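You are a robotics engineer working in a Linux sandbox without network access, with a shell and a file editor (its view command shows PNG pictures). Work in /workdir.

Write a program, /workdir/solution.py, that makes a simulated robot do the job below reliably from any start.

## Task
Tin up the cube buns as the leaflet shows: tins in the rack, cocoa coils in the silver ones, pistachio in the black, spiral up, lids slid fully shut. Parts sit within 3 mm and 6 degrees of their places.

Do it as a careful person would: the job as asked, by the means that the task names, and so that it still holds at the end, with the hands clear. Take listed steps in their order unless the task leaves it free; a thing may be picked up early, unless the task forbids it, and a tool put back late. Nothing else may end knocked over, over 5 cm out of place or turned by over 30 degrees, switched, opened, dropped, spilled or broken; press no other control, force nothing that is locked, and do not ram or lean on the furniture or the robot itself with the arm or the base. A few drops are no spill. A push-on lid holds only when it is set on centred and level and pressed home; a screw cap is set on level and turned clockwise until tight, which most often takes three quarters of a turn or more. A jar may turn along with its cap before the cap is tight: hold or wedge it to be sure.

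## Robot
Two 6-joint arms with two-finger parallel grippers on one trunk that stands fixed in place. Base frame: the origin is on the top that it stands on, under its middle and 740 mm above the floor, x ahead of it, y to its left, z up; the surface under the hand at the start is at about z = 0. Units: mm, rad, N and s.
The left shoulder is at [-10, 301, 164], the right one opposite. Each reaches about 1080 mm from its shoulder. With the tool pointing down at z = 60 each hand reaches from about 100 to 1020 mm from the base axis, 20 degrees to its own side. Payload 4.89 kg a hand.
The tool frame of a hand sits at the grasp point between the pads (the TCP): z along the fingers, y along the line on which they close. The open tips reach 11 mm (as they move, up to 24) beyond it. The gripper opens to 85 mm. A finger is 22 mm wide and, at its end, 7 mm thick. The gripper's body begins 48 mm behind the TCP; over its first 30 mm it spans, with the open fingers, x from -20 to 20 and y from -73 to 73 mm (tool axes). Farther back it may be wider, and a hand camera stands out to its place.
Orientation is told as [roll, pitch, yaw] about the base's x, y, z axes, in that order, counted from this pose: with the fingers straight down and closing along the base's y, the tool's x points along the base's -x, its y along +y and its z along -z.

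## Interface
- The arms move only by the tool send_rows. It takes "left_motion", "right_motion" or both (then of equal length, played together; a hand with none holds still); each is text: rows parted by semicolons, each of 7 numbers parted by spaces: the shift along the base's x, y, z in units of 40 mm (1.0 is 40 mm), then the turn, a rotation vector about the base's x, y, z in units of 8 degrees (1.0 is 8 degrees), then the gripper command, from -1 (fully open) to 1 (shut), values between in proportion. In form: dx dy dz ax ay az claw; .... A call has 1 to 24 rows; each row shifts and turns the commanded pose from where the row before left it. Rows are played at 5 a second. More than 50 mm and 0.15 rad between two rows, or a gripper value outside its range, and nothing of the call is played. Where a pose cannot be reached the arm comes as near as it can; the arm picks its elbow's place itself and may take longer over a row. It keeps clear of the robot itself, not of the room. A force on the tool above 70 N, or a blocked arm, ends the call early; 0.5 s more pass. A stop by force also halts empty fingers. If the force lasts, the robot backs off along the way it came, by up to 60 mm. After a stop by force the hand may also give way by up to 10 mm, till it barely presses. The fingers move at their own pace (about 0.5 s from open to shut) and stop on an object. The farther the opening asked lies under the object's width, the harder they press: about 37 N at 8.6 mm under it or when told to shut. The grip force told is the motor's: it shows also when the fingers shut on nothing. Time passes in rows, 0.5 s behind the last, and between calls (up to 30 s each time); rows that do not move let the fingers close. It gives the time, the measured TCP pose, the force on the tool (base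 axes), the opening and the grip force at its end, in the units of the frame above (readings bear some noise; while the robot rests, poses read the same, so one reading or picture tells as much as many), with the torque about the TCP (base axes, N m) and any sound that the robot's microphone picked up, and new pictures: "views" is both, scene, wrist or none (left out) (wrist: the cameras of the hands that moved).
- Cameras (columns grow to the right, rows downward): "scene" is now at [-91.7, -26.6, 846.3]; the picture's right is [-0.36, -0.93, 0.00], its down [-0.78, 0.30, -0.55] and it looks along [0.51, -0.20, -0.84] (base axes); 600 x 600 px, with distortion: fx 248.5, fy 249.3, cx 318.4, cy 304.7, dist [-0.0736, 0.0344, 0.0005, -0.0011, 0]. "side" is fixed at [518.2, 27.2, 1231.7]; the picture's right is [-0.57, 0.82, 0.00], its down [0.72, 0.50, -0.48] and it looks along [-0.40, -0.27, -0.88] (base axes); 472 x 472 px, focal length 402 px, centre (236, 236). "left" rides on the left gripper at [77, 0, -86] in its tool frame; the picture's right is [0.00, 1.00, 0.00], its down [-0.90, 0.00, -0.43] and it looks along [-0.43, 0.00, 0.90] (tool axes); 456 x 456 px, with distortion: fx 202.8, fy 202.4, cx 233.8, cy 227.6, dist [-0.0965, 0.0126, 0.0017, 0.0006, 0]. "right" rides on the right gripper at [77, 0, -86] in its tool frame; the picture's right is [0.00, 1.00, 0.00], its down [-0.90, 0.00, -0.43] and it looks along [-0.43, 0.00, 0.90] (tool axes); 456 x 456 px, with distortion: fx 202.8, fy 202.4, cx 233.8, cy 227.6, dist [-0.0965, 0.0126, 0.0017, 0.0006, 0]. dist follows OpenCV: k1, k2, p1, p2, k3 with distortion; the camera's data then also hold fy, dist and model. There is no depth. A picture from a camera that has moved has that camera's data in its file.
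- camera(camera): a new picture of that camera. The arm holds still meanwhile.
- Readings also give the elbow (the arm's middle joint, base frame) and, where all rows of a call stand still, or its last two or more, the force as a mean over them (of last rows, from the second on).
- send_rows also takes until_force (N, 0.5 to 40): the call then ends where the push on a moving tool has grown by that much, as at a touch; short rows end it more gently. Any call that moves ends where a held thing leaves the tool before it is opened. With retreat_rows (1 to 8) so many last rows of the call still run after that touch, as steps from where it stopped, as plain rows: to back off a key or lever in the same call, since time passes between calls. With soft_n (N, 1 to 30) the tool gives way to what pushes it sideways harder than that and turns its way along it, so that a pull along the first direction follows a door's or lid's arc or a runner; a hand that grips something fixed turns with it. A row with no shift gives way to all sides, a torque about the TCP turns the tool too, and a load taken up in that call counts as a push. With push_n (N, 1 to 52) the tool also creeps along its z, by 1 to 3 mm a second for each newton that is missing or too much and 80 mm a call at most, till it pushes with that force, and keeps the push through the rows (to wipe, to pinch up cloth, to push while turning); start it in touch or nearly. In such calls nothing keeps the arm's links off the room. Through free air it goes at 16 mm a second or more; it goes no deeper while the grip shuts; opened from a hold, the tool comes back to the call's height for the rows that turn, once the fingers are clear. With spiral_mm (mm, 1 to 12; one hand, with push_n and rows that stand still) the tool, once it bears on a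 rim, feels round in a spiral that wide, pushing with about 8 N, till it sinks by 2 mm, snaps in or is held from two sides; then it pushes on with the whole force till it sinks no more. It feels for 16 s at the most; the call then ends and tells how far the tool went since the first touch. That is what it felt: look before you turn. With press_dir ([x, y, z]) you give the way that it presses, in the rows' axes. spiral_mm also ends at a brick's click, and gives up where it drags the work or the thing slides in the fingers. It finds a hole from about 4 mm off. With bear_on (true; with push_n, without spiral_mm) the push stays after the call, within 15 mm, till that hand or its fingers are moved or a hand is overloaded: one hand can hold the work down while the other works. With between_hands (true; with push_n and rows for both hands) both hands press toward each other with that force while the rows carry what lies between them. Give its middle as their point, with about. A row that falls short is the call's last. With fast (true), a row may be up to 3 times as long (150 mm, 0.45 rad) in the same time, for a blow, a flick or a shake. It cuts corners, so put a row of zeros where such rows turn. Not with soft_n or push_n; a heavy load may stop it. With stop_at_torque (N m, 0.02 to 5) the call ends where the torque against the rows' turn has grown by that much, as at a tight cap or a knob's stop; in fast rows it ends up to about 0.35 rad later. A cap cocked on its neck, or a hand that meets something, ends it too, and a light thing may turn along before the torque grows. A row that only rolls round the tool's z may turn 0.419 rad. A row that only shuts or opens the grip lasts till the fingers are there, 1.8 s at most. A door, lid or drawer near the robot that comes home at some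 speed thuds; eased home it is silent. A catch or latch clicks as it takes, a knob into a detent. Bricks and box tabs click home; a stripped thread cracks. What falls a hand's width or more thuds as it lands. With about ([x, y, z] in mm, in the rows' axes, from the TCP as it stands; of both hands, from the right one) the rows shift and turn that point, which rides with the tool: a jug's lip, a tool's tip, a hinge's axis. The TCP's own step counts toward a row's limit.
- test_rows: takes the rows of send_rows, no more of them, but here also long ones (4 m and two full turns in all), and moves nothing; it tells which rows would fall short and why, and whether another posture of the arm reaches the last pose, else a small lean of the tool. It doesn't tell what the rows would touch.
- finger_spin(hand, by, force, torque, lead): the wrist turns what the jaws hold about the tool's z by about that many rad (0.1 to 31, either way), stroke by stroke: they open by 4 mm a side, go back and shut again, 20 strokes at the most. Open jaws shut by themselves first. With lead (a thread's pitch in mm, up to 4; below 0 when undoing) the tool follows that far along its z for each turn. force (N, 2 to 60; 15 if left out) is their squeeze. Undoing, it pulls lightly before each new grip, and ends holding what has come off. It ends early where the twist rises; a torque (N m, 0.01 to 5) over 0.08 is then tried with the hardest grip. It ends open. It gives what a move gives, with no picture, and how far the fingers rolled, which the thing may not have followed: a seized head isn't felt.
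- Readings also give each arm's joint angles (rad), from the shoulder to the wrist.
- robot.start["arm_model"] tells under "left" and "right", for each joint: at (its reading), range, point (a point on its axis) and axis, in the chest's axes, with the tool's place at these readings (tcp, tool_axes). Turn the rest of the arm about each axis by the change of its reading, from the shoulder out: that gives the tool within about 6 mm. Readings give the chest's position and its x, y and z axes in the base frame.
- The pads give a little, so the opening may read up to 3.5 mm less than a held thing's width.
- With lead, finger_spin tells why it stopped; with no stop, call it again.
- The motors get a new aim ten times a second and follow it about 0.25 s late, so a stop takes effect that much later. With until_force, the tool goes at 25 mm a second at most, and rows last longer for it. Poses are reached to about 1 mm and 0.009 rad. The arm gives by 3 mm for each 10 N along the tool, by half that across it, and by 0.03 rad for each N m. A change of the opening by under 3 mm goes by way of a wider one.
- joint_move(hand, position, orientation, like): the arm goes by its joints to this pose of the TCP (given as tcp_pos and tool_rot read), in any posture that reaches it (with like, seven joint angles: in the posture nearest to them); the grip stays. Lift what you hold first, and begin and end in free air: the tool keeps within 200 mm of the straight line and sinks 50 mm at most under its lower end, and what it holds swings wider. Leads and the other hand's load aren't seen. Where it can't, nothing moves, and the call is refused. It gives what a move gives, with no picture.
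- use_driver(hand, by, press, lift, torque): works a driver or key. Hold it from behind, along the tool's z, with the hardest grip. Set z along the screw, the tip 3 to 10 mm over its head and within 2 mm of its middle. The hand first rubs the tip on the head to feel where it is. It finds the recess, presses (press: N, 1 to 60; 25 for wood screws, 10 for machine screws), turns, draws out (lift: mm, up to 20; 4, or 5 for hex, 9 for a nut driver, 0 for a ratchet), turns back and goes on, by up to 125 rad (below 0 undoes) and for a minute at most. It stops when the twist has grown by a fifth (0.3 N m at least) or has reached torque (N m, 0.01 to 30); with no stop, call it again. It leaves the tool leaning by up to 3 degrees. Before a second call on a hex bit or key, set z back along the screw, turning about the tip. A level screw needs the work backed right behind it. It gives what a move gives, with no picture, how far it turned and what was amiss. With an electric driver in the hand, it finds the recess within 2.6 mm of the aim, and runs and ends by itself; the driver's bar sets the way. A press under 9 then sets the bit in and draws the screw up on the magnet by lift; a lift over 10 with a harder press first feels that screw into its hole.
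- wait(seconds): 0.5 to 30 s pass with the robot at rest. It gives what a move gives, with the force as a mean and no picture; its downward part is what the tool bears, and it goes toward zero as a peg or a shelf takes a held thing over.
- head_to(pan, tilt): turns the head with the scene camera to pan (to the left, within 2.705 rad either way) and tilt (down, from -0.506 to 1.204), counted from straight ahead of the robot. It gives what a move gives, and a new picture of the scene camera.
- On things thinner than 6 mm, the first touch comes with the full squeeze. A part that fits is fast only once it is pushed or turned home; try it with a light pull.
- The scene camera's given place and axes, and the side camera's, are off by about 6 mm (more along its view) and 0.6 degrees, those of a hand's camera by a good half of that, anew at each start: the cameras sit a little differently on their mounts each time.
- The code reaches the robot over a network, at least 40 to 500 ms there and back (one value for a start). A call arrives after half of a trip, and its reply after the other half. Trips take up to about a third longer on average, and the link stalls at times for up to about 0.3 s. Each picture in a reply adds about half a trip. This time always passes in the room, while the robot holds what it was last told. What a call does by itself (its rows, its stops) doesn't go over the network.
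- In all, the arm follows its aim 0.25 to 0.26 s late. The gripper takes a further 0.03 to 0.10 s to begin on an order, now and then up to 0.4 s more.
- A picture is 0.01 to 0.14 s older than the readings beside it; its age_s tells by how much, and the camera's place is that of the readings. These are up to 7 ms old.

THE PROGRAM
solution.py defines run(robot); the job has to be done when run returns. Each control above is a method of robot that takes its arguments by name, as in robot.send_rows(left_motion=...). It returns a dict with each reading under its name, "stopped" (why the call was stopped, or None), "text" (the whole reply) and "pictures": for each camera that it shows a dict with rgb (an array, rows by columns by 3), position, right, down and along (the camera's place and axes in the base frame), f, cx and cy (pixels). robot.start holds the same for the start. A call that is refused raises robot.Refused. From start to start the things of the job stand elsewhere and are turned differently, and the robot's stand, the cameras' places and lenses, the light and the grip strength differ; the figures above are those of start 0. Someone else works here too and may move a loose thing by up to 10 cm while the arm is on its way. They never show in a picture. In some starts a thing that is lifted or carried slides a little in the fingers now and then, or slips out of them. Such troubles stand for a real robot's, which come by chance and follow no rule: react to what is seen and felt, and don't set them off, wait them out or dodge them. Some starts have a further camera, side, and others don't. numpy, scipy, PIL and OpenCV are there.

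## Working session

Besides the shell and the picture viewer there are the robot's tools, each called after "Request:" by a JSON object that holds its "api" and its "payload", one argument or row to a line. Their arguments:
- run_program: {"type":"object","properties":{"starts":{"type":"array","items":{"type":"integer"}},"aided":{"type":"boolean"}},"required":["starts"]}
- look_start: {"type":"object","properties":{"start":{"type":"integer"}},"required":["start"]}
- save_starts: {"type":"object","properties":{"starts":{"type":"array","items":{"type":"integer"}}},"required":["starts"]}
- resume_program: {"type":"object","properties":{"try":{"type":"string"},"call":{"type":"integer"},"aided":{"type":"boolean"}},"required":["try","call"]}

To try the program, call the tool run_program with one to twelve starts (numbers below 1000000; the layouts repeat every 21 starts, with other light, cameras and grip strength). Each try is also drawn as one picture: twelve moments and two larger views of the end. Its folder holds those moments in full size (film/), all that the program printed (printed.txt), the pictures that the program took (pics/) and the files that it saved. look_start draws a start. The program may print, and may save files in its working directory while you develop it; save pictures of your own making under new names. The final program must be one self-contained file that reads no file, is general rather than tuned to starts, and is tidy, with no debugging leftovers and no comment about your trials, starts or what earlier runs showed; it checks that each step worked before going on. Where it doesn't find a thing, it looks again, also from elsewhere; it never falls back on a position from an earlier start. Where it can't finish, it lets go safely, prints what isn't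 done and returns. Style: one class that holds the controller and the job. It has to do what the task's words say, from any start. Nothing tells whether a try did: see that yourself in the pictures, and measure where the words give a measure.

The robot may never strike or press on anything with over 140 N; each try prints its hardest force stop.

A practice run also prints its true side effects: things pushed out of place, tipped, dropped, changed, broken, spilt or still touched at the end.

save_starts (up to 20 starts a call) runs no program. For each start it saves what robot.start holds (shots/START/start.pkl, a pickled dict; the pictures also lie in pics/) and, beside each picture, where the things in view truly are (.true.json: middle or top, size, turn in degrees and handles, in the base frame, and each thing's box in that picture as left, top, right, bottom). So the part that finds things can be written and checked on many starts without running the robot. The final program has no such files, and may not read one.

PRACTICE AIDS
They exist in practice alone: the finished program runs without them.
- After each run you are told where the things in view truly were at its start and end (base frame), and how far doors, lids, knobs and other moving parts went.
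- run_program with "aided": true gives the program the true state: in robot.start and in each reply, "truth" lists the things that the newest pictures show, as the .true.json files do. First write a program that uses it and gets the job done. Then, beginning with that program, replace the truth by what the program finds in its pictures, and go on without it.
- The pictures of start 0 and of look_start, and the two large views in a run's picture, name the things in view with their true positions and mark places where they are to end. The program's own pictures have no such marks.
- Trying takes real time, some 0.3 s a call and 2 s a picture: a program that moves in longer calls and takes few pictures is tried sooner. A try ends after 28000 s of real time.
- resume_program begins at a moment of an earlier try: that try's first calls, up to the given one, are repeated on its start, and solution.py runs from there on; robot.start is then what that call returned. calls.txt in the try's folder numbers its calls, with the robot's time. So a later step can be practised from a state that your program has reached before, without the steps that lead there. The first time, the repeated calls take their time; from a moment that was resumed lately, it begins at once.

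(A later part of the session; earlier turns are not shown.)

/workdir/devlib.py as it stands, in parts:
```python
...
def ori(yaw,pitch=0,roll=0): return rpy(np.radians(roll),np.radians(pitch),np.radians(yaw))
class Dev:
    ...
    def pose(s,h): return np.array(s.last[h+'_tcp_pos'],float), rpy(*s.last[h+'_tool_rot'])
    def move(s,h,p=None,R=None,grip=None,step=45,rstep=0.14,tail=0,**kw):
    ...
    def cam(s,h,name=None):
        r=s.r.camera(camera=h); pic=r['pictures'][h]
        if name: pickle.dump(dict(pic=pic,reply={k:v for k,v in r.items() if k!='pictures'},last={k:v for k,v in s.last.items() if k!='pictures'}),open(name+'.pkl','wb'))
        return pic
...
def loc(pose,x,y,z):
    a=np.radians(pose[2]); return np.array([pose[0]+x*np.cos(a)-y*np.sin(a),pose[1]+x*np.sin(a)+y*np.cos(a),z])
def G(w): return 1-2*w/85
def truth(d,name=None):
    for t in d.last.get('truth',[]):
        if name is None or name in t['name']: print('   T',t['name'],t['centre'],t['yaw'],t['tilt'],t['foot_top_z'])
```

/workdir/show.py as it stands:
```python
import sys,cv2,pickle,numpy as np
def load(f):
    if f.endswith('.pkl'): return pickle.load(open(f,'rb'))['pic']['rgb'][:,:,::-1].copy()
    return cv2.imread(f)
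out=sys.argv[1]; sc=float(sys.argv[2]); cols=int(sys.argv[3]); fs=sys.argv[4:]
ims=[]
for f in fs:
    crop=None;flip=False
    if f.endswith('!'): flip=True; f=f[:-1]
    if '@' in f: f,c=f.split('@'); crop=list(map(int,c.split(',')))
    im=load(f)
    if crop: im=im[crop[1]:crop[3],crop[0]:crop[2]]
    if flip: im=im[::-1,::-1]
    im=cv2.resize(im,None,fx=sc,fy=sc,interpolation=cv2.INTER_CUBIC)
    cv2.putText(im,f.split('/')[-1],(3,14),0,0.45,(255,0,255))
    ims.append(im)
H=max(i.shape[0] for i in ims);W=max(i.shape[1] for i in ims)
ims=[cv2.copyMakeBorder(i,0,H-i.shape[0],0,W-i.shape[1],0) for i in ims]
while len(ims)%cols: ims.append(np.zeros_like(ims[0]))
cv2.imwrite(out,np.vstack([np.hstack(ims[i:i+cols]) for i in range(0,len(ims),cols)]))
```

View /workdir/v.png

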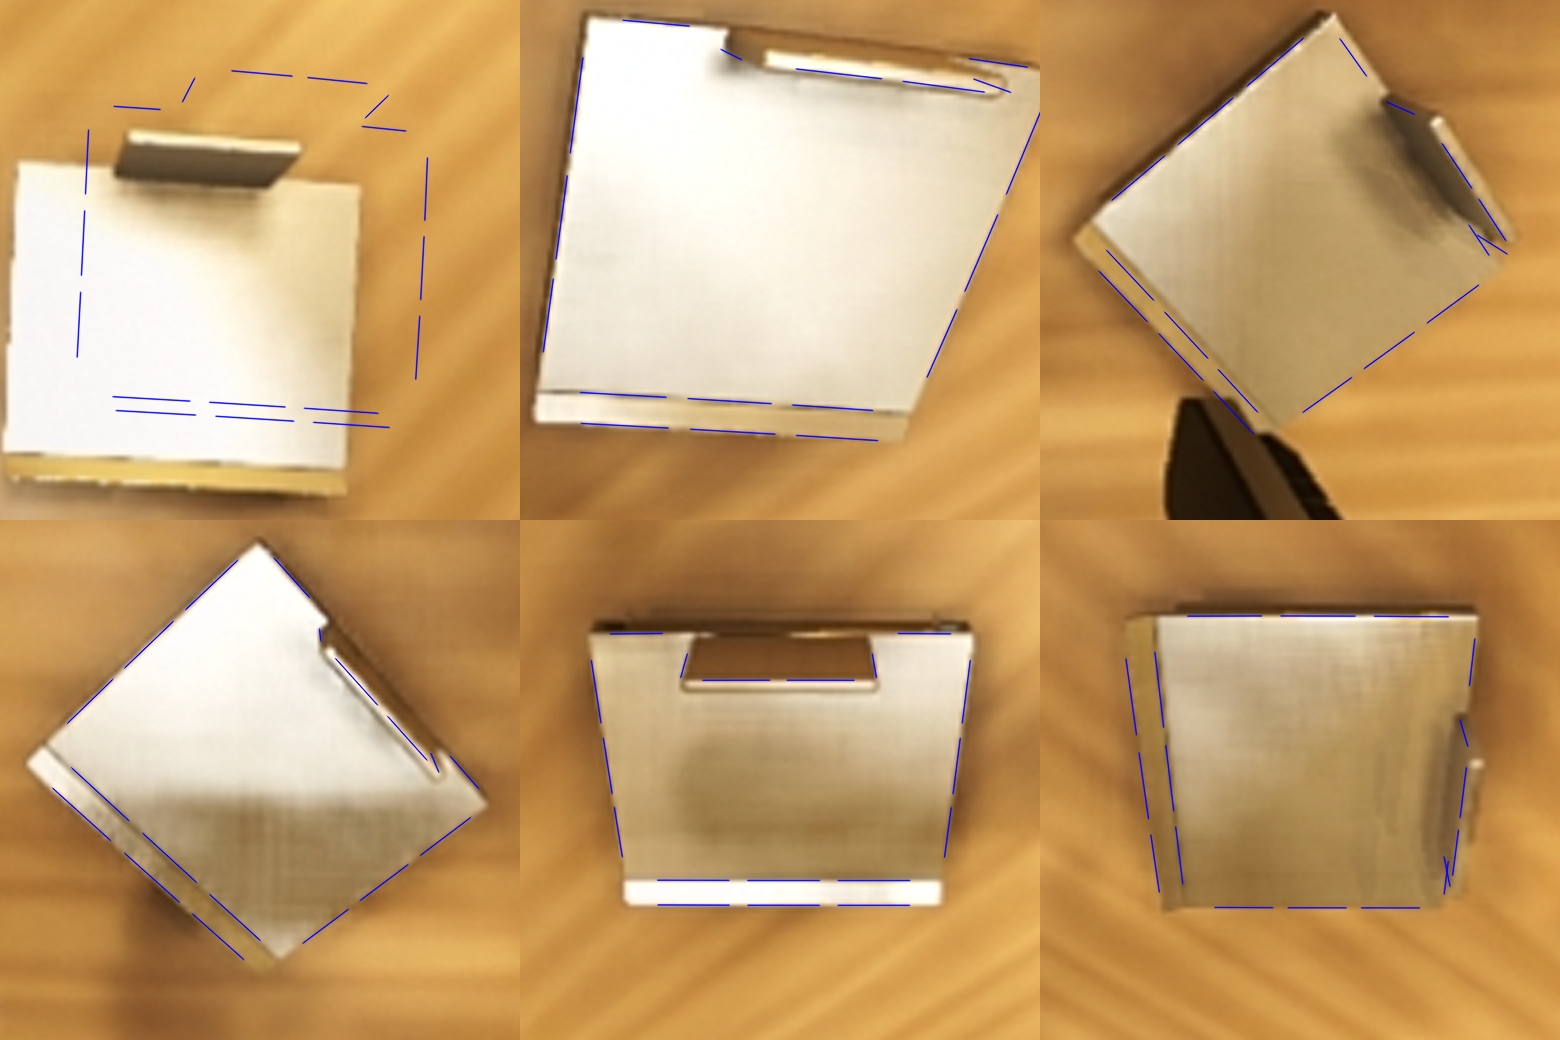

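```bash
cd /workdir; cat > solution.py <<'E'
import sys; sys.path.insert(0,'/workdir')
from devlib import *
def run(robot):
    d=Dev(robot)
    tin=(265.8,97.5,-88.5); lid=(346.6,-471.5,-140.4)
    h='right'
    d.move(h,loc(lid,0,-30,80),ori(39.6),grip=G(20))
    d.move(h,loc(lid,0,-30,33.5),step=10,tail=1); d.cam(h,'pre')
    d.move(h,grip=1,tail=2)
    d.move(h,loc(lid,0,-30,130)); d.cam(h,'held')
    d.move(h,[350,-150,130],ori(91.5))
    d.move(h,loc(tin,0,-30-49,130))
    d.move(h,loc(tin,0,-30-49,95),tail=1); d.cam(h,'above')
    d.move(h,loc(tin,0,-30-49,80),step=1,until_force=2.5); d.cam(h,'touch')
    z=d.pose(h)[0][2]
    for c in (-44,-39,-34,-28,-20,-10,-5,-2,0,1,2,3,4,6):
        d.move(h,loc(tin,0,-30+c,z-0.2),step=2,tail=3)
        print('     ',[ (k,v) for k,v in d.last.items() if 'sound' in k or 'mean' in k])
        if c in (-34,-20,0,6): d.last=robot.camera(camera=h); truth(d,'rack');truth(d,'lid');truth(d,'tin')
    d.move(h,grip=G(14),tail=2)
    d.move(h,loc(tin,0,-10,130)); d.cam(h,'done');d.last=robot.camera(camera=h); truth(d)
E
```

```text
(no output)
```

Request:
{"api": "resume_program", "payload": {
  "try": "008_start0",
  "call": 58,
  "aided": true
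}}

```text
start 0: the program ran to its end; ended at 114 s after 34 calls; force stops 0; side effects: none; picture: runs/009_start0/film.png
truly, at the start (base frame, mm): tin rack middle [260.0, -34.0, 15.0], turned -89.0 degrees; cube tin middle [255.0, 247.0, 28.0], turned 37.0 degrees; cocoa dough coil middle [292.0, -258.0, 14.0], turned -11.0 degrees; sliding lid middle [115.0, -301.0, 13.0], turned -171.0 degrees; cube tin middle [139.0, 164.0, 28.0], turned 101.0 degrees; pistachio dough coil middle [440.0, -49.0, 14.0], turned -109.0 degrees; sliding lid middle [198.0, -641.0, 13.0], turned -59.0 degrees; cube tin middle [489.0, 193.0, 28.0], turned -101.0 degrees; cocoa dough coil middle [360.0, 122.0, 14.0], turned -55.0 degrees; sliding lid middle [342.0, -553.0, 13.0], turned -138.0 degrees; cube tin middle [94.0, -135.0, 28.0], turned 167.0 degrees; pistachio dough coil middle [467.0, 75.0, 14.0], turned -133.0 degrees; sliding lid middle [248.0, -395.0, 13.0], turned 153.0 degrees; leaflet middle [626.0, -123.0, 133.0], turned -88.0 degrees; brownie pack middle [146.0, -885.0, 9.0], turned -4.0 degrees; pastry board middle [376.0, -150.0, 4.0], turned -90.0 degrees
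truly, at the end (base frame, mm): tin rack middle [261.0, -35.0, 15.0], turned -89.0 degrees; cube tin middle [255.0, 247.0, 28.0], turned 37.0 degrees; cocoa dough coil middle [292.0, -258.0, 14.0], turned -11.0 degrees; sliding lid middle [115.0, -301.0, 13.0], turned -171.0 degrees; cube tin middle [139.0, 164.0, 28.0], turned 101.0 degrees; pistachio dough coil middle [440.0, -49.0, 14.0], turned -109.0 degrees; sliding lid middle [198.0, -641.0, 13.0], turned -59.0 degrees; cube tin middle [269.0, 96.0, 31.0], turned -89.0 degrees; cocoa dough coil middle [268.0, 96.0, 21.0], turned -11.0 degrees; sliding lid middle [269.0, 96.0, 67.0], turned -89.0 degrees; cube tin middle [94.0, -135.0, 28.0], turned 167.0 degrees; pistachio dough coil middle [467.0, 75.0, 14.0], turned -133.0 degrees; sliding lid middle [248.0, -395.0, 13.0], turned 153.0 degrees; docker frame middle [406.0, 372.0, 24.0], turned -180.0 degrees; drying board middle [406.0, 365.0, 10.0], turned -90.0 degrees; docker handle middle [264.0, 376.0, 12.0], turned -87.0 degrees
 87.2] err [-0.8  0.   0.4] rot 0.2 F [-3.8, 3.4, 2.7] M [0.08, 0.07, -0.06] w 2.8 g 31.7 stop None
      [('left_mean force', [-0.08, 0.02, 0.06]), ('right_mean force', [-4.13, 3.22, 3.25])]
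t=109.3 right -> [239.8  96.8  86.8] at [238.5  96.8  87.3] err [-1.3 -0.   0.5] rot 0.2 F [-4.1, 2.2, 3.6] M [-0.01, 0.07, -0.03] w 2.8 g 31.6 stop None
      [('left_mean force', [0.4, -0.08, -0.03]), ('right_mean force', [-4.82, 2.89, 3.44])]
t=110.8 right -> [241.8  96.9  86.8] at [240.3  96.6  87.4] err [-1.5 -0.3  0.6] rot 0.4 F [-5.4, 2.9, 3.5] M [0.05, 0.1, -0.15] w 3.2 g 31.6 stop None
      [('left_mean force', [0.14, 0.23, 0.06]), ('right_mean force', [-5.1, 2.81, 3.17])]
   T tin rack [261.0, -35.0, 15.0] -89.0 0 [0.0, 29.0]
   T sliding lid [115.0, -301.0, 13.0] -171.0 0 [0.0, 25.0]
   T sliding lid [198.0, -641.0, 13.0] -59.0 0 [0.0, 25.0]
   T sliding lid [270.0, 95.0, 67.0] -89.0 0 [54.0, 79.0]
   T sliding lid [248.0, -395.0, 13.0] 153.0 0 [0.0, 25.0]
   T tin rack [261.0, -35.0, 15.0] -89.0 0 [0.0, 29.0]
   T cube tin [255.0, 247.0, 28.0] 37.0 0 [0.0, 56.0]
   T cube tin [139.0, 164.0, 28.0] 101.0 0 [0.0, 56.0]
   T cube tin [269.0, 96.0, 31.0] -89.0 0 [3.0, 59.0]
   T cube tin [94.0, -135.0, 28.0] 167.0 0 [0.0, 56.0]
t=112.7 right -> [241.8  96.9  86.8] at [240.1  96.6  87.4] err [-1.7 -0.3  0.6] rot 0.4 F [-0.2, 0.6, 0.1] M [-0.03, 0.03, -0.03] w 14.0 g 0.1 stop None
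t=113.7 right -> [255.8  97.2 130. ] at [256.2  96.5 129.5] err [ 0.4 -0.7 -0.5] rot 0.4 F [0.2, -0.1, -0.1] M [0.04, 0.03, 0.0] w 14.0 g 0.1 stop None
   T tin rack [261.0, -35.0, 15.0] -89.0 0 [0.0, 29.0]
   T cube tin [255.0, 247.0, 28.0] 37.0 0 [0.0, 56.0]
   T cocoa dough coil [292.0, -258.0, 14.0] -11.0 0 [0.0, 28.0]
   T sliding lid [115.0, -301.0, 13.0] -171.0 0 [0.0, 25.0]
   T cube tin [139.0, 164.0, 28.0] 101.0 0 [0.0, 56.0]
   T pistachio dough coil [440.0, -49.0, 14.0] -109.0 0 [0.0, 27.0]
   T sliding lid [198.0, -641.0, 13.0] -59.0 0 [0.0, 25.0]
   T cube tin [269.0, 96.0, 31.0] -89.0 0 [3.0, 59.0]
   T cocoa dough coil [268.0, 96.0, 21.0] -11.0 0 [7.0, 35.0]
   T sliding lid [269.0, 96.0, 67.0] -89.0 0 [54.0, 79.0]
   T cube tin [94.0, -135.0, 28.0] 167.0 0 [0.0, 56.0]
   T pistachio dough coil [467.0, 75.0, 14.0] -133.0 0 [0.0, 27.0]
   T sliding lid [248.0, -395.0, 13.0] 153.0 0 [0.0, 25.0]
   T docker frame [406.0, 372.0, 24.0] -180.0 90 [9.0, 39.0]
   T drying board [406.0, 365.0, 10.0] -90.0 0 [0.0, 19.0]
   T docker handle [264.0, 376.0, 12.0] -87.0 0 [0.0, 25.0]
```

```bash
cd /workdir; R=$(ls -d runs/009*); cut -c1-260 $R/printed.txt | grep -v -E 'T sliding lid \[(115|198|248)|T cube tin \[(255|139|94)|^      \[\]'; python3 show.py v.png 1.6 3 $R/{pre,held,above,touch,done}.pkl@70,90,390,400
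```

```text
t=74.6 right -> [ 327.5 -448.4   80. ] at [ 327.5 -448.    79.5] err [ 0.   0.4 -0.5] rot 0.3 F [-0.2, -0.1, 0.5] M [0.0, 0.02, 0.01] w 20.0 g 0.0 stop None
t=76.4 right -> [ 327.5 -448.4   33.5] at [ 327.8 -448.2   33.3] err [ 0.3  0.2 -0.2] rot 0.1 F [0.2, 0.3, 0.0] M [-0.02, 0.02, -0.02] w 20.0 g 0.0 stop None
t=77.8 right -> [ 327.5 -448.4   33.5] at [ 327.8 -448.1   33.3] err [ 0.3  0.3 -0.2] rot 0.1 F [0.2, 0.5, -0.3] M [-0.01, 0.05, 0.01] w 2.8 g 31.2 stop None
t=79.0 right -> [ 327.5 -448.4  130. ] at [ 327.7 -448.2  131.8] err [0.2 0.2 1.8] rot 0.1 F [-0.4, 0.4, -0.7] M [0.0, 0.0, 0.0] w 2.8 g 32.1 stop None
t=81.2 right -> [ 350. -150.  130.] at [ 350.  -149.7  129. ] err [ 0.   0.3 -1. ] rot 0.2 F [0.9, -0.3, 0.1] M [-0.02, 0.01, -0.02] w 2.8 g 31.3 stop None
t=83.2 right -> [186.8  95.4 130. ] at [185.8  96.7 130.5] err [-1.   1.3  0.5] rot 0.2 F [0.4, 0.8, -0.1] M [-0.01, 0.01, -0.02] w 2.8 g 31.5 stop None
t=84.1 right -> [186.8  95.4  95. ] at [186.3  96.7  95.8] err [-0.5  1.3  0.8] rot 0.2 F [0.7, 0.5, -0.2] M [-0.02, 0.05, 0.02] w 2.8 g 31.3 stop None
t=87.0 right -> [186.8  95.4  80. ] at [187.3  95.6  87. ] err [0.5 0.2 7. ] rot 0.2 F [-0.7, -0.5, 0.8] M [0.03, 0.0, 0.0] w 2.8 g 31.4 stop stopped in row 11 (right hand): the force on the tool changed by as much as was asked; the commanded pose now lies on 
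t=88.8 right -> [191.8  95.6  86.8] at [191.4  96.   86.8] err [-0.4  0.4  0. ] rot 0.2 F [1.0, 0.7, 2.8] M [-0.03, -0.08, -0.01] w 2.8 g 31.7 stop None
      [('left_mean force', [-0.4, 0.07, 0.11]), ('right_mean force', [-0.47, -0.01, 1.74])]
t=90.6 right -> [196.8  95.7  86.8] at [196.7  96.1  87.2] err [-0.1  0.4  0.4] rot 0.1 F [-0.9, -0.2, 0.5] M [0.02, -0.03, 0.02] w 2.8 g 31.3 stop None
      [('left_mean force', [-0.1, 0.16, 0.07]), ('right_mean force', [-0.56, 0.46, 0.27])]
t=92.3 right -> [201.8  95.8  86.8] at [201.5  96.   87.1] err [-0.3  0.2  0.3] rot 0.1 F [-0.4, 1.8, -0.2] M [0.06, -0.02, 0.08] w 2.8 g 31.5 stop None
      [('left_mean force', [0.24, 0.39, 0.15]), ('right_mean force', [-0.43, 1.4, 0.16])]
   T tin rack [260.0, -34.0, 15.0] -89.0 0 [0.0, 29.0]
   T sliding lid [232.0, 95.0, 67.0] -88.0 0 [54.0, 79.0]
   T tin rack [260.0, -34.0, 15.0] -89.0 0 [0.0, 29.0]
   T cube tin [267.0, 97.0, 31.0] -89.0 0 [3.0, 59.0]
t=94.4 right -> [207.8  96.   86.8] at [207.4  96.1  87.2] err [-0.4  0.1  0.4] rot 0.1 F [-0.6, 1.6, 0.1] M [0.02, 0.01, 0.05] w 2.8 g 31.7 stop None
      [('left_mean force', [-0.05, 0.19, 0.11]), ('right_mean force', [-0.3, 0.76, 0.04])]
t=96.4 right -> [215.8  96.2  86.8] at [215.1  96.9  87.2] err [-0.7  0.7  0.4] rot 0.0 F [0.6, 1.1, 0.6] M [0.01, -0.01, 0.02] w 2.8 g 31.6 stop None
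      [('left_mean force', [-0.06, -0.29, -0.07]), ('right_mean force', [0.35, -0.09, 0.74])]
   T tin rack [260.0, -34.0, 15.0] -89.0 0 [0.0, 29.0]
   T sliding lid [245.0, 96.0, 67.0] -88.0 0 [54.0, 79.0]
   T tin rack [260.0, -34.0, 15.0] -89.0 0 [0.0, 29.0]
   T cube tin [267.0, 97.0, 31.0] -89.0 0 [3.0, 59.0]
t=98.8 right -> [225.8  96.5  86.8] at [225.2  96.7  87.1] err [-0.6  0.2  0.3] rot 0.1 F [-0.8, 0.2, 2.9] M [-0.03, -0.01, 0.02] w 2.8 g 31.7 stop None
      [('left_mean force', [0.13, -0.27, 0.07]), ('right_mean force', [-1.32, 0.85, 2.82])]
t=100.6 right -> [230.8  96.6  86.8] at [230.9  97.1  87.2] err [0.1 0.5 0.4] rot 0.1 F [-0.6, 0.8, 2.6] M [0.0, 0.04, 0.05] w 2.8 g 31.8 stop None
      [('left_mean force', [-0.29, -0.09, -0.35]), ('right_mean force', [-1.21, 1.17, 2.96])]
t=102.2 right -> [233.8  96.7  86.8] at [233.3  96.8  87.3] err [-0.5  0.1  0.5] rot 0.2 F [-1.8, 2.5, 2.8] M [0.01, 0.07, 0.03] w 2.8 g 31.8 stop None
      [('left_mean force', [-0.06, 0.25, -0.14]), ('right_mean force', [-1.76, 2.44, 2.68])]
t=103.7 right -> [235.8  96.7  86.8] at [235.3  97.   87.5] err [-0.5  0.3  0.7] rot 0.2 F [-2.0, 1.8, 3.3] M [0.05, -0.01, 0.02] w 2.8 g 32.0 stop None
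      [('left_mean force', [-0.32, -0.2, -0.12]), ('right_mean force', [-2.01, 2.49, 2.91])]
   T tin rack [260.0, -34.0, 15.0] -89.0 0 [0.0, 29.0]
   T sliding lid [265.0, 96.0, 67.0] -88.0 0 [54.0, 79.0]
   T tin rack [260.0, -34.0, 15.0] -89.0 0 [0.0, 29.0]
   T cube tin [267.0, 97.0, 31.0] -89.0 0 [3.0, 59.0]
t=105.2 right -> [236.8  96.7  86.8] at [236.3  96.7  87.3] err [-0.5 -0.   0.5] rot 0.4 F [-2.8, 3.5, 2.2] M [0.09, 0.05, 0.06] w 2.8 g 31.8 stop None
      [('left_mean force', [0.02, 0.04, -0.2]), ('right_mean force', [-2.2, 3.04, 2.68])]
t=106.5 right -> [237.8  96.8  86.8] at [237.2  96.8  87.4] err [-0.6  0.   0.6] rot 0.2 F [-0.3, 2.1, 1.8] M [0.06, 0.02, 0.03] w 2.8 g 31.7 stop None
      [('left_mean force', [0.12, -0.04, 0.03]), ('right_mean force', [-1.58, 2.27, 2.63])]
t=107.9 right -> [238.8  96.8  86.8] at [238.   96.8  87.2] err [-0.8  0.   0.4] rot 0.2 F [-3.8, 3.4, 2.7] M [0.08, 0.07, -0.06] w 2.8 g 31.7 stop None
      [('left_mean force', [-0.08, 0.02, 0.06]), ('right_mean force', [-4.13, 3.22, 3.25])]
t=109.3 right -> [239.8  96.8  86.8] at [238.5  96.8  87.3] err [-1.3 -0.   0.5] rot 0.2 F [-4.1, 2.2, 3.6] M [-0.01, 0.07, -0.03] w 2.8 g 31.6 stop None
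      [('left_mean force', [0.4, -0.08, -0.03]), ('right_mean force', [-4.82, 2.89, 3.44])]
t=110.8 right -> [241.8  96.9  86.8] at [240.3  96.6  87.4] err [-1.5 -0.3  0.6] rot 0.4 F [-5.4, 2.9, 3.5] M [0.05, 0.1, -0.15] w 3.2 g 31.6 stop None
      [('left_mean force', [0.14, 0.23, 0.06]), ('right_mean force', [-5.1, 2.81, 3.17])]
   T tin rack [261.0, -35.0, 15.0] -89.0 0 [0.0, 29.0]
   T sliding lid [270.0, 95.0, 67.0] -89.0 0 [54.0, 79.0]
   T tin rack [261.0, -35.0, 15.0] -89.0 0 [0.0, 29.0]
   T cube tin [269.0, 96.0, 31.0] -89.0 0 [3.0, 59.0]
t=112.7 right -> [241.8  96.9  86.8] at [240.1  96.6  87.4] err [-1.7 -0.3  0.6] rot 0.4 F [-0.2, 0.6, 0.1] M [-0.03, 0.03, -0.03] w 14.0 g 0.1 stop None
t=113.7 right -> [255.8  97.2 130. ] at [256.2  96.5 129.5] err [ 0.4 -0.7 -0.5] rot 0.4 F [0.2, -0.1, -0.1] M [0.04, 0.03, 0.0] w 14.0 g 0.1 stop None
   T tin rack [261.0, -35.0, 15.0] -89.0 0 [0.0, 29.0]
   T cocoa dough coil [292.0, -258.0, 14.0] -11.0 0 [0.0, 28.0]
   T pistachio dough coil [440.0, -49.0, 14.0] -109.0 0 [0.0, 27.0]
   T cube tin [269.0, 96.0, 31.0] -89.0 0 [3.0, 59.0]
   T cocoa dough coil [268.0, 96.0, 21.0] -11.0 0 [7.0, 35.0]
   T sliding lid [269.0, 96.0, 67.0] -89.0 0 [54.0, 79.0]
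   T pistachio dough coil [467.0, 75.0, 14.0] -133.0 0 [0.0, 27.0]
   T docker frame [406.0, 372.0, 24.0] -180.0 90 [9.0, 39.0]
   T drying board [406.0, 365.0, 10.0] -90.0 0 [0.0, 19.0]
   T docker handle [264.0, 376.0, 12.0] -87.0 0 [0.0, 25.0]
```

View /workdir/v.png

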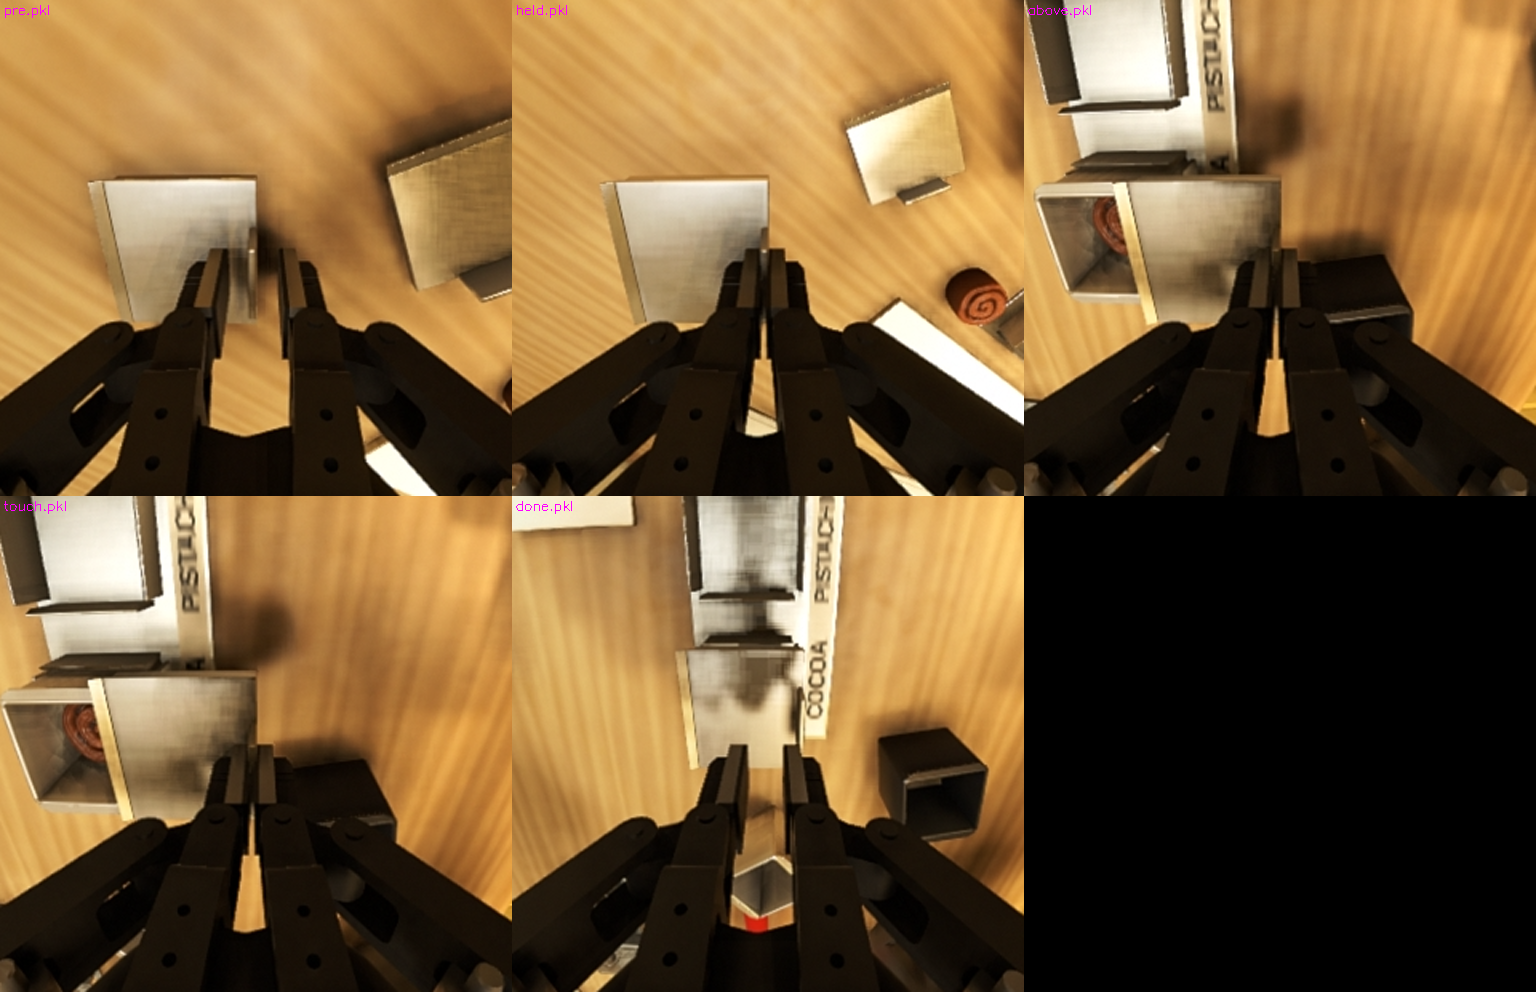

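```bash
cd /workdir; ls; cat devlib.py; cat vis.py; cat solution.py
```

```text
__pycache__
cal0.npy
cal0r.npy
devlib.py
dims.py
lay1.png
lay2.png
layouts.py
pics
runs
shots
show.py
solution.py
start0
tab.py
v.png
v2.png
v3.png
vis.py
import numpy as np, cv2, json, pickle
from scipy.spatial.transform import Rotation as Rot
R0=np.diag([-1.,1.,-1.])
def rpy(r,p,y): return Rot.from_euler('xyz',[r,p,y]).as_matrix()@R0
def ori(yaw,pitch=0,roll=0): return rpy(np.radians(roll),np.radians(pitch),np.radians(yaw))
class Dev:
    def __init__(s,robot):
        s.r=robot; s.last=robot.start; s.grip={'left':-1,'right':-1}; s.n=0; s.cmd={h:s.pose(h) for h in s.grip}
    def pose(s,h): return np.array(s.last[h+'_tcp_pos'],float), rpy(*s.last[h+'_tool_rot'])
    def move(s,h,p=None,R=None,grip=None,step=45,rstep=0.14,tail=0,**kw):
        p0,R0_=s.cmd[h]
        p=p0 if p is None else np.array(p,float); R=R0_ if R is None else R
        if grip is not None: s.grip[h]=grip
        d=p-p0; w=Rot.from_matrix(R@R0_.T).as_rotvec()
        n=int(max(1,np.ceil(np.linalg.norm(d)/step),np.ceil(np.linalg.norm(w)/rstep)))
        row=' '.join(f'{v:.5f}' for v in [*(d/n/40),*(np.degrees(w)/n/8),s.grip[h]])
        rows=[row]*n+[f'0 0 0 0 0 0 {s.grip[h]}']*tail
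        while rows:
            s.last=s.r.send_rows(**{h+'_motion':';'.join(rows[:24])},**kw); rows=rows[24:]
            short=[k for k in s.last if 'out of reach' in k]
            if short: s.last['stopped']=s.last[short[0]]
            if s.last['stopped']: break
        q,Rq=s.pose(h)
        s.cmd[h]=(q,Rq) if s.last['stopped'] else (p,R)
        print(f"t={s.last['time']} {h} -> {p.round(1)} at {q} err {(q-p).round(1)} rot {np.degrees(Rot.from_matrix(R@Rq.T).magnitude()):.1f} F {s.last[h+'_contact_force']} M {s.last[h+'_moment']} w {s.last[h+'_gripper_width']} g {s.last[h+'_grip_force']} stop {s.last['stopped']}")
        return s.last
    def cam(s,h,name=None):
        r=s.r.camera(camera=h); pic=r['pictures'][h]
        if name: pickle.dump(dict(pic=pic,reply={k:v for k,v in r.items() if k!='pictures'},last={k:v for k,v in s.last.items() if k!='pictures'}),open(name+'.pkl','wb'))
        return pic
    def look(s,h,target,dist,yaw,elev,name=None):
        # camera looks at target from dist; elev = angle of the view from straight down (deg), towards yaw
        R=ori(yaw,pitch=-(elev-25.47))
        along=R@np.array([-0.43,0,0.9028])
        p=np.array(target)-along*dist-R@np.array([77,0,-86])
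        s.move(h,p,R); return s.cam(h,name)

def loc(pose,x,y,z):
    a=np.radians(pose[2]); return np.array([pose[0]+x*np.cos(a)-y*np.sin(a),pose[1]+x*np.sin(a)+y*np.cos(a),z])
def G(w): return 1-2*w/85
def truth(d,name=None):
    for t in d.last.get('truth',[]):
        if name is None or name in t['name']: print('   T',t['name'],t['centre'],t['yaw'],t['tilt'],t['foot_top_z'])
import numpy as np, cv2, pickle
from scipy.spatial.transform import Rotation as Rot
def load(f): return pickle.load(open(f,'rb'))['pic']
def axes(p):
    A=np.array([p['right'],p['down'],p['along']],float); u,_,v=np.linalg.svd(A); return u@v
def project(p,X,cal=None):
    C=(X-p['position'])@axes(p).T
    if cal is not None: C=(C-cal[:3])@Rot.from_rotvec(cal[3:]).as_matrix()
    z=np.maximum(C[...,2],1e-3); x=C[...,0]/z; y=C[...,1]/z
    k1,k2,p1,p2,k3=p['dist']; r=x*x+y*y; g=1+r*(k1+r*(k2+r*k3))
    return np.stack([p['f']*(x*g+2*p1*x*y+p2*(r+2*x*x))+p['cx'],p['fy']*(y*g+p1*(r+2*y*y)+2*p2*x*y)+p['cy']],-1)
def rect(p,pose,z,xr,yr,res,cal=None):
    x,y,a=pose; a=np.radians(a)
    u,v=np.meshgrid(np.arange(xr[0],xr[1],res),np.arange(yr[1],yr[0],-res))
    X=np.stack([x+u*np.cos(a)-v*np.sin(a),y+u*np.sin(a)+v*np.cos(a),np.full(u.shape,z)],-1)
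    q=project(p,X,cal).astype(np.float32)
    return cv2.remap(p['rgb'],q[...,0],q[...,1],cv2.INTER_CUBIC)[:,:,::-1].copy()
def ticks(im,xr,yr,res,st=10):
    for x in range(int(np.ceil(xr[0]/st))*st,int(xr[1]),st):
        c=int(round((x-xr[0])/res)); cv2.line(im,(c,0),(c,10 if x%50 else 20),(255,0,0)); 
        if x%20==0: cv2.putText(im,str(x),(c-10,32),0,0.35,(255,0,0))
    for y in range(int(np.ceil(yr[0]/st))*st,int(yr[1]),st):
        c=int(round((yr[1]-y)/res)); cv2.line(im,(0,c),(10,c),(255,0,0)); cv2.putText(im,str(y),(12,c+4),0,0.35,(255,0,0))
    return im
import sys; sys.path.insert(0,'/workdir')
from devlib import *
def run(robot):
    d=Dev(robot)
    tin=(265.8,97.5,-88.5); lid=(346.6,-471.5,-140.4)
    h='right'
    d.move(h,loc(lid,0,-30,80),ori(39.6),grip=G(20))
    d.move(h,loc(lid,0,-30,33.5),step=10,tail=1); d.cam(h,'pre')
    d.move(h,grip=1,tail=2)
    d.move(h,loc(lid,0,-30,130)); d.cam(h,'held')
    d.move(h,[350,-150,130],ori(91.5))
    d.move(h,loc(tin,0,-30-49,130))
    d.move(h,loc(tin,0,-30-49,95),tail=1); d.cam(h,'above')
    d.move(h,loc(tin,0,-30-49,80),step=1,until_force=2.5); d.cam(h,'touch')
    z=d.pose(h)[0][2]
    for c in (-44,-39,-34,-28,-20,-10,-5,-2,0,1,2,3,4,6):
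        d.move(h,loc(tin,0,-30+c,z-0.2),step=2,tail=3)
        print('     ',[ (k,v) for k,v in d.last.items() if 'sound' in k or 'mean' in k])
        if c in (-34,-20,0,6): d.last=robot.camera(camera=h); truth(d,'rack');truth(d,'lid');truth(d,'tin')
    d.move(h,grip=G(14),tail=2)
    d.move(h,loc(tin,0,-10,130)); d.cam(h,'done');d.last=robot.camera(camera=h); truth(d)
```

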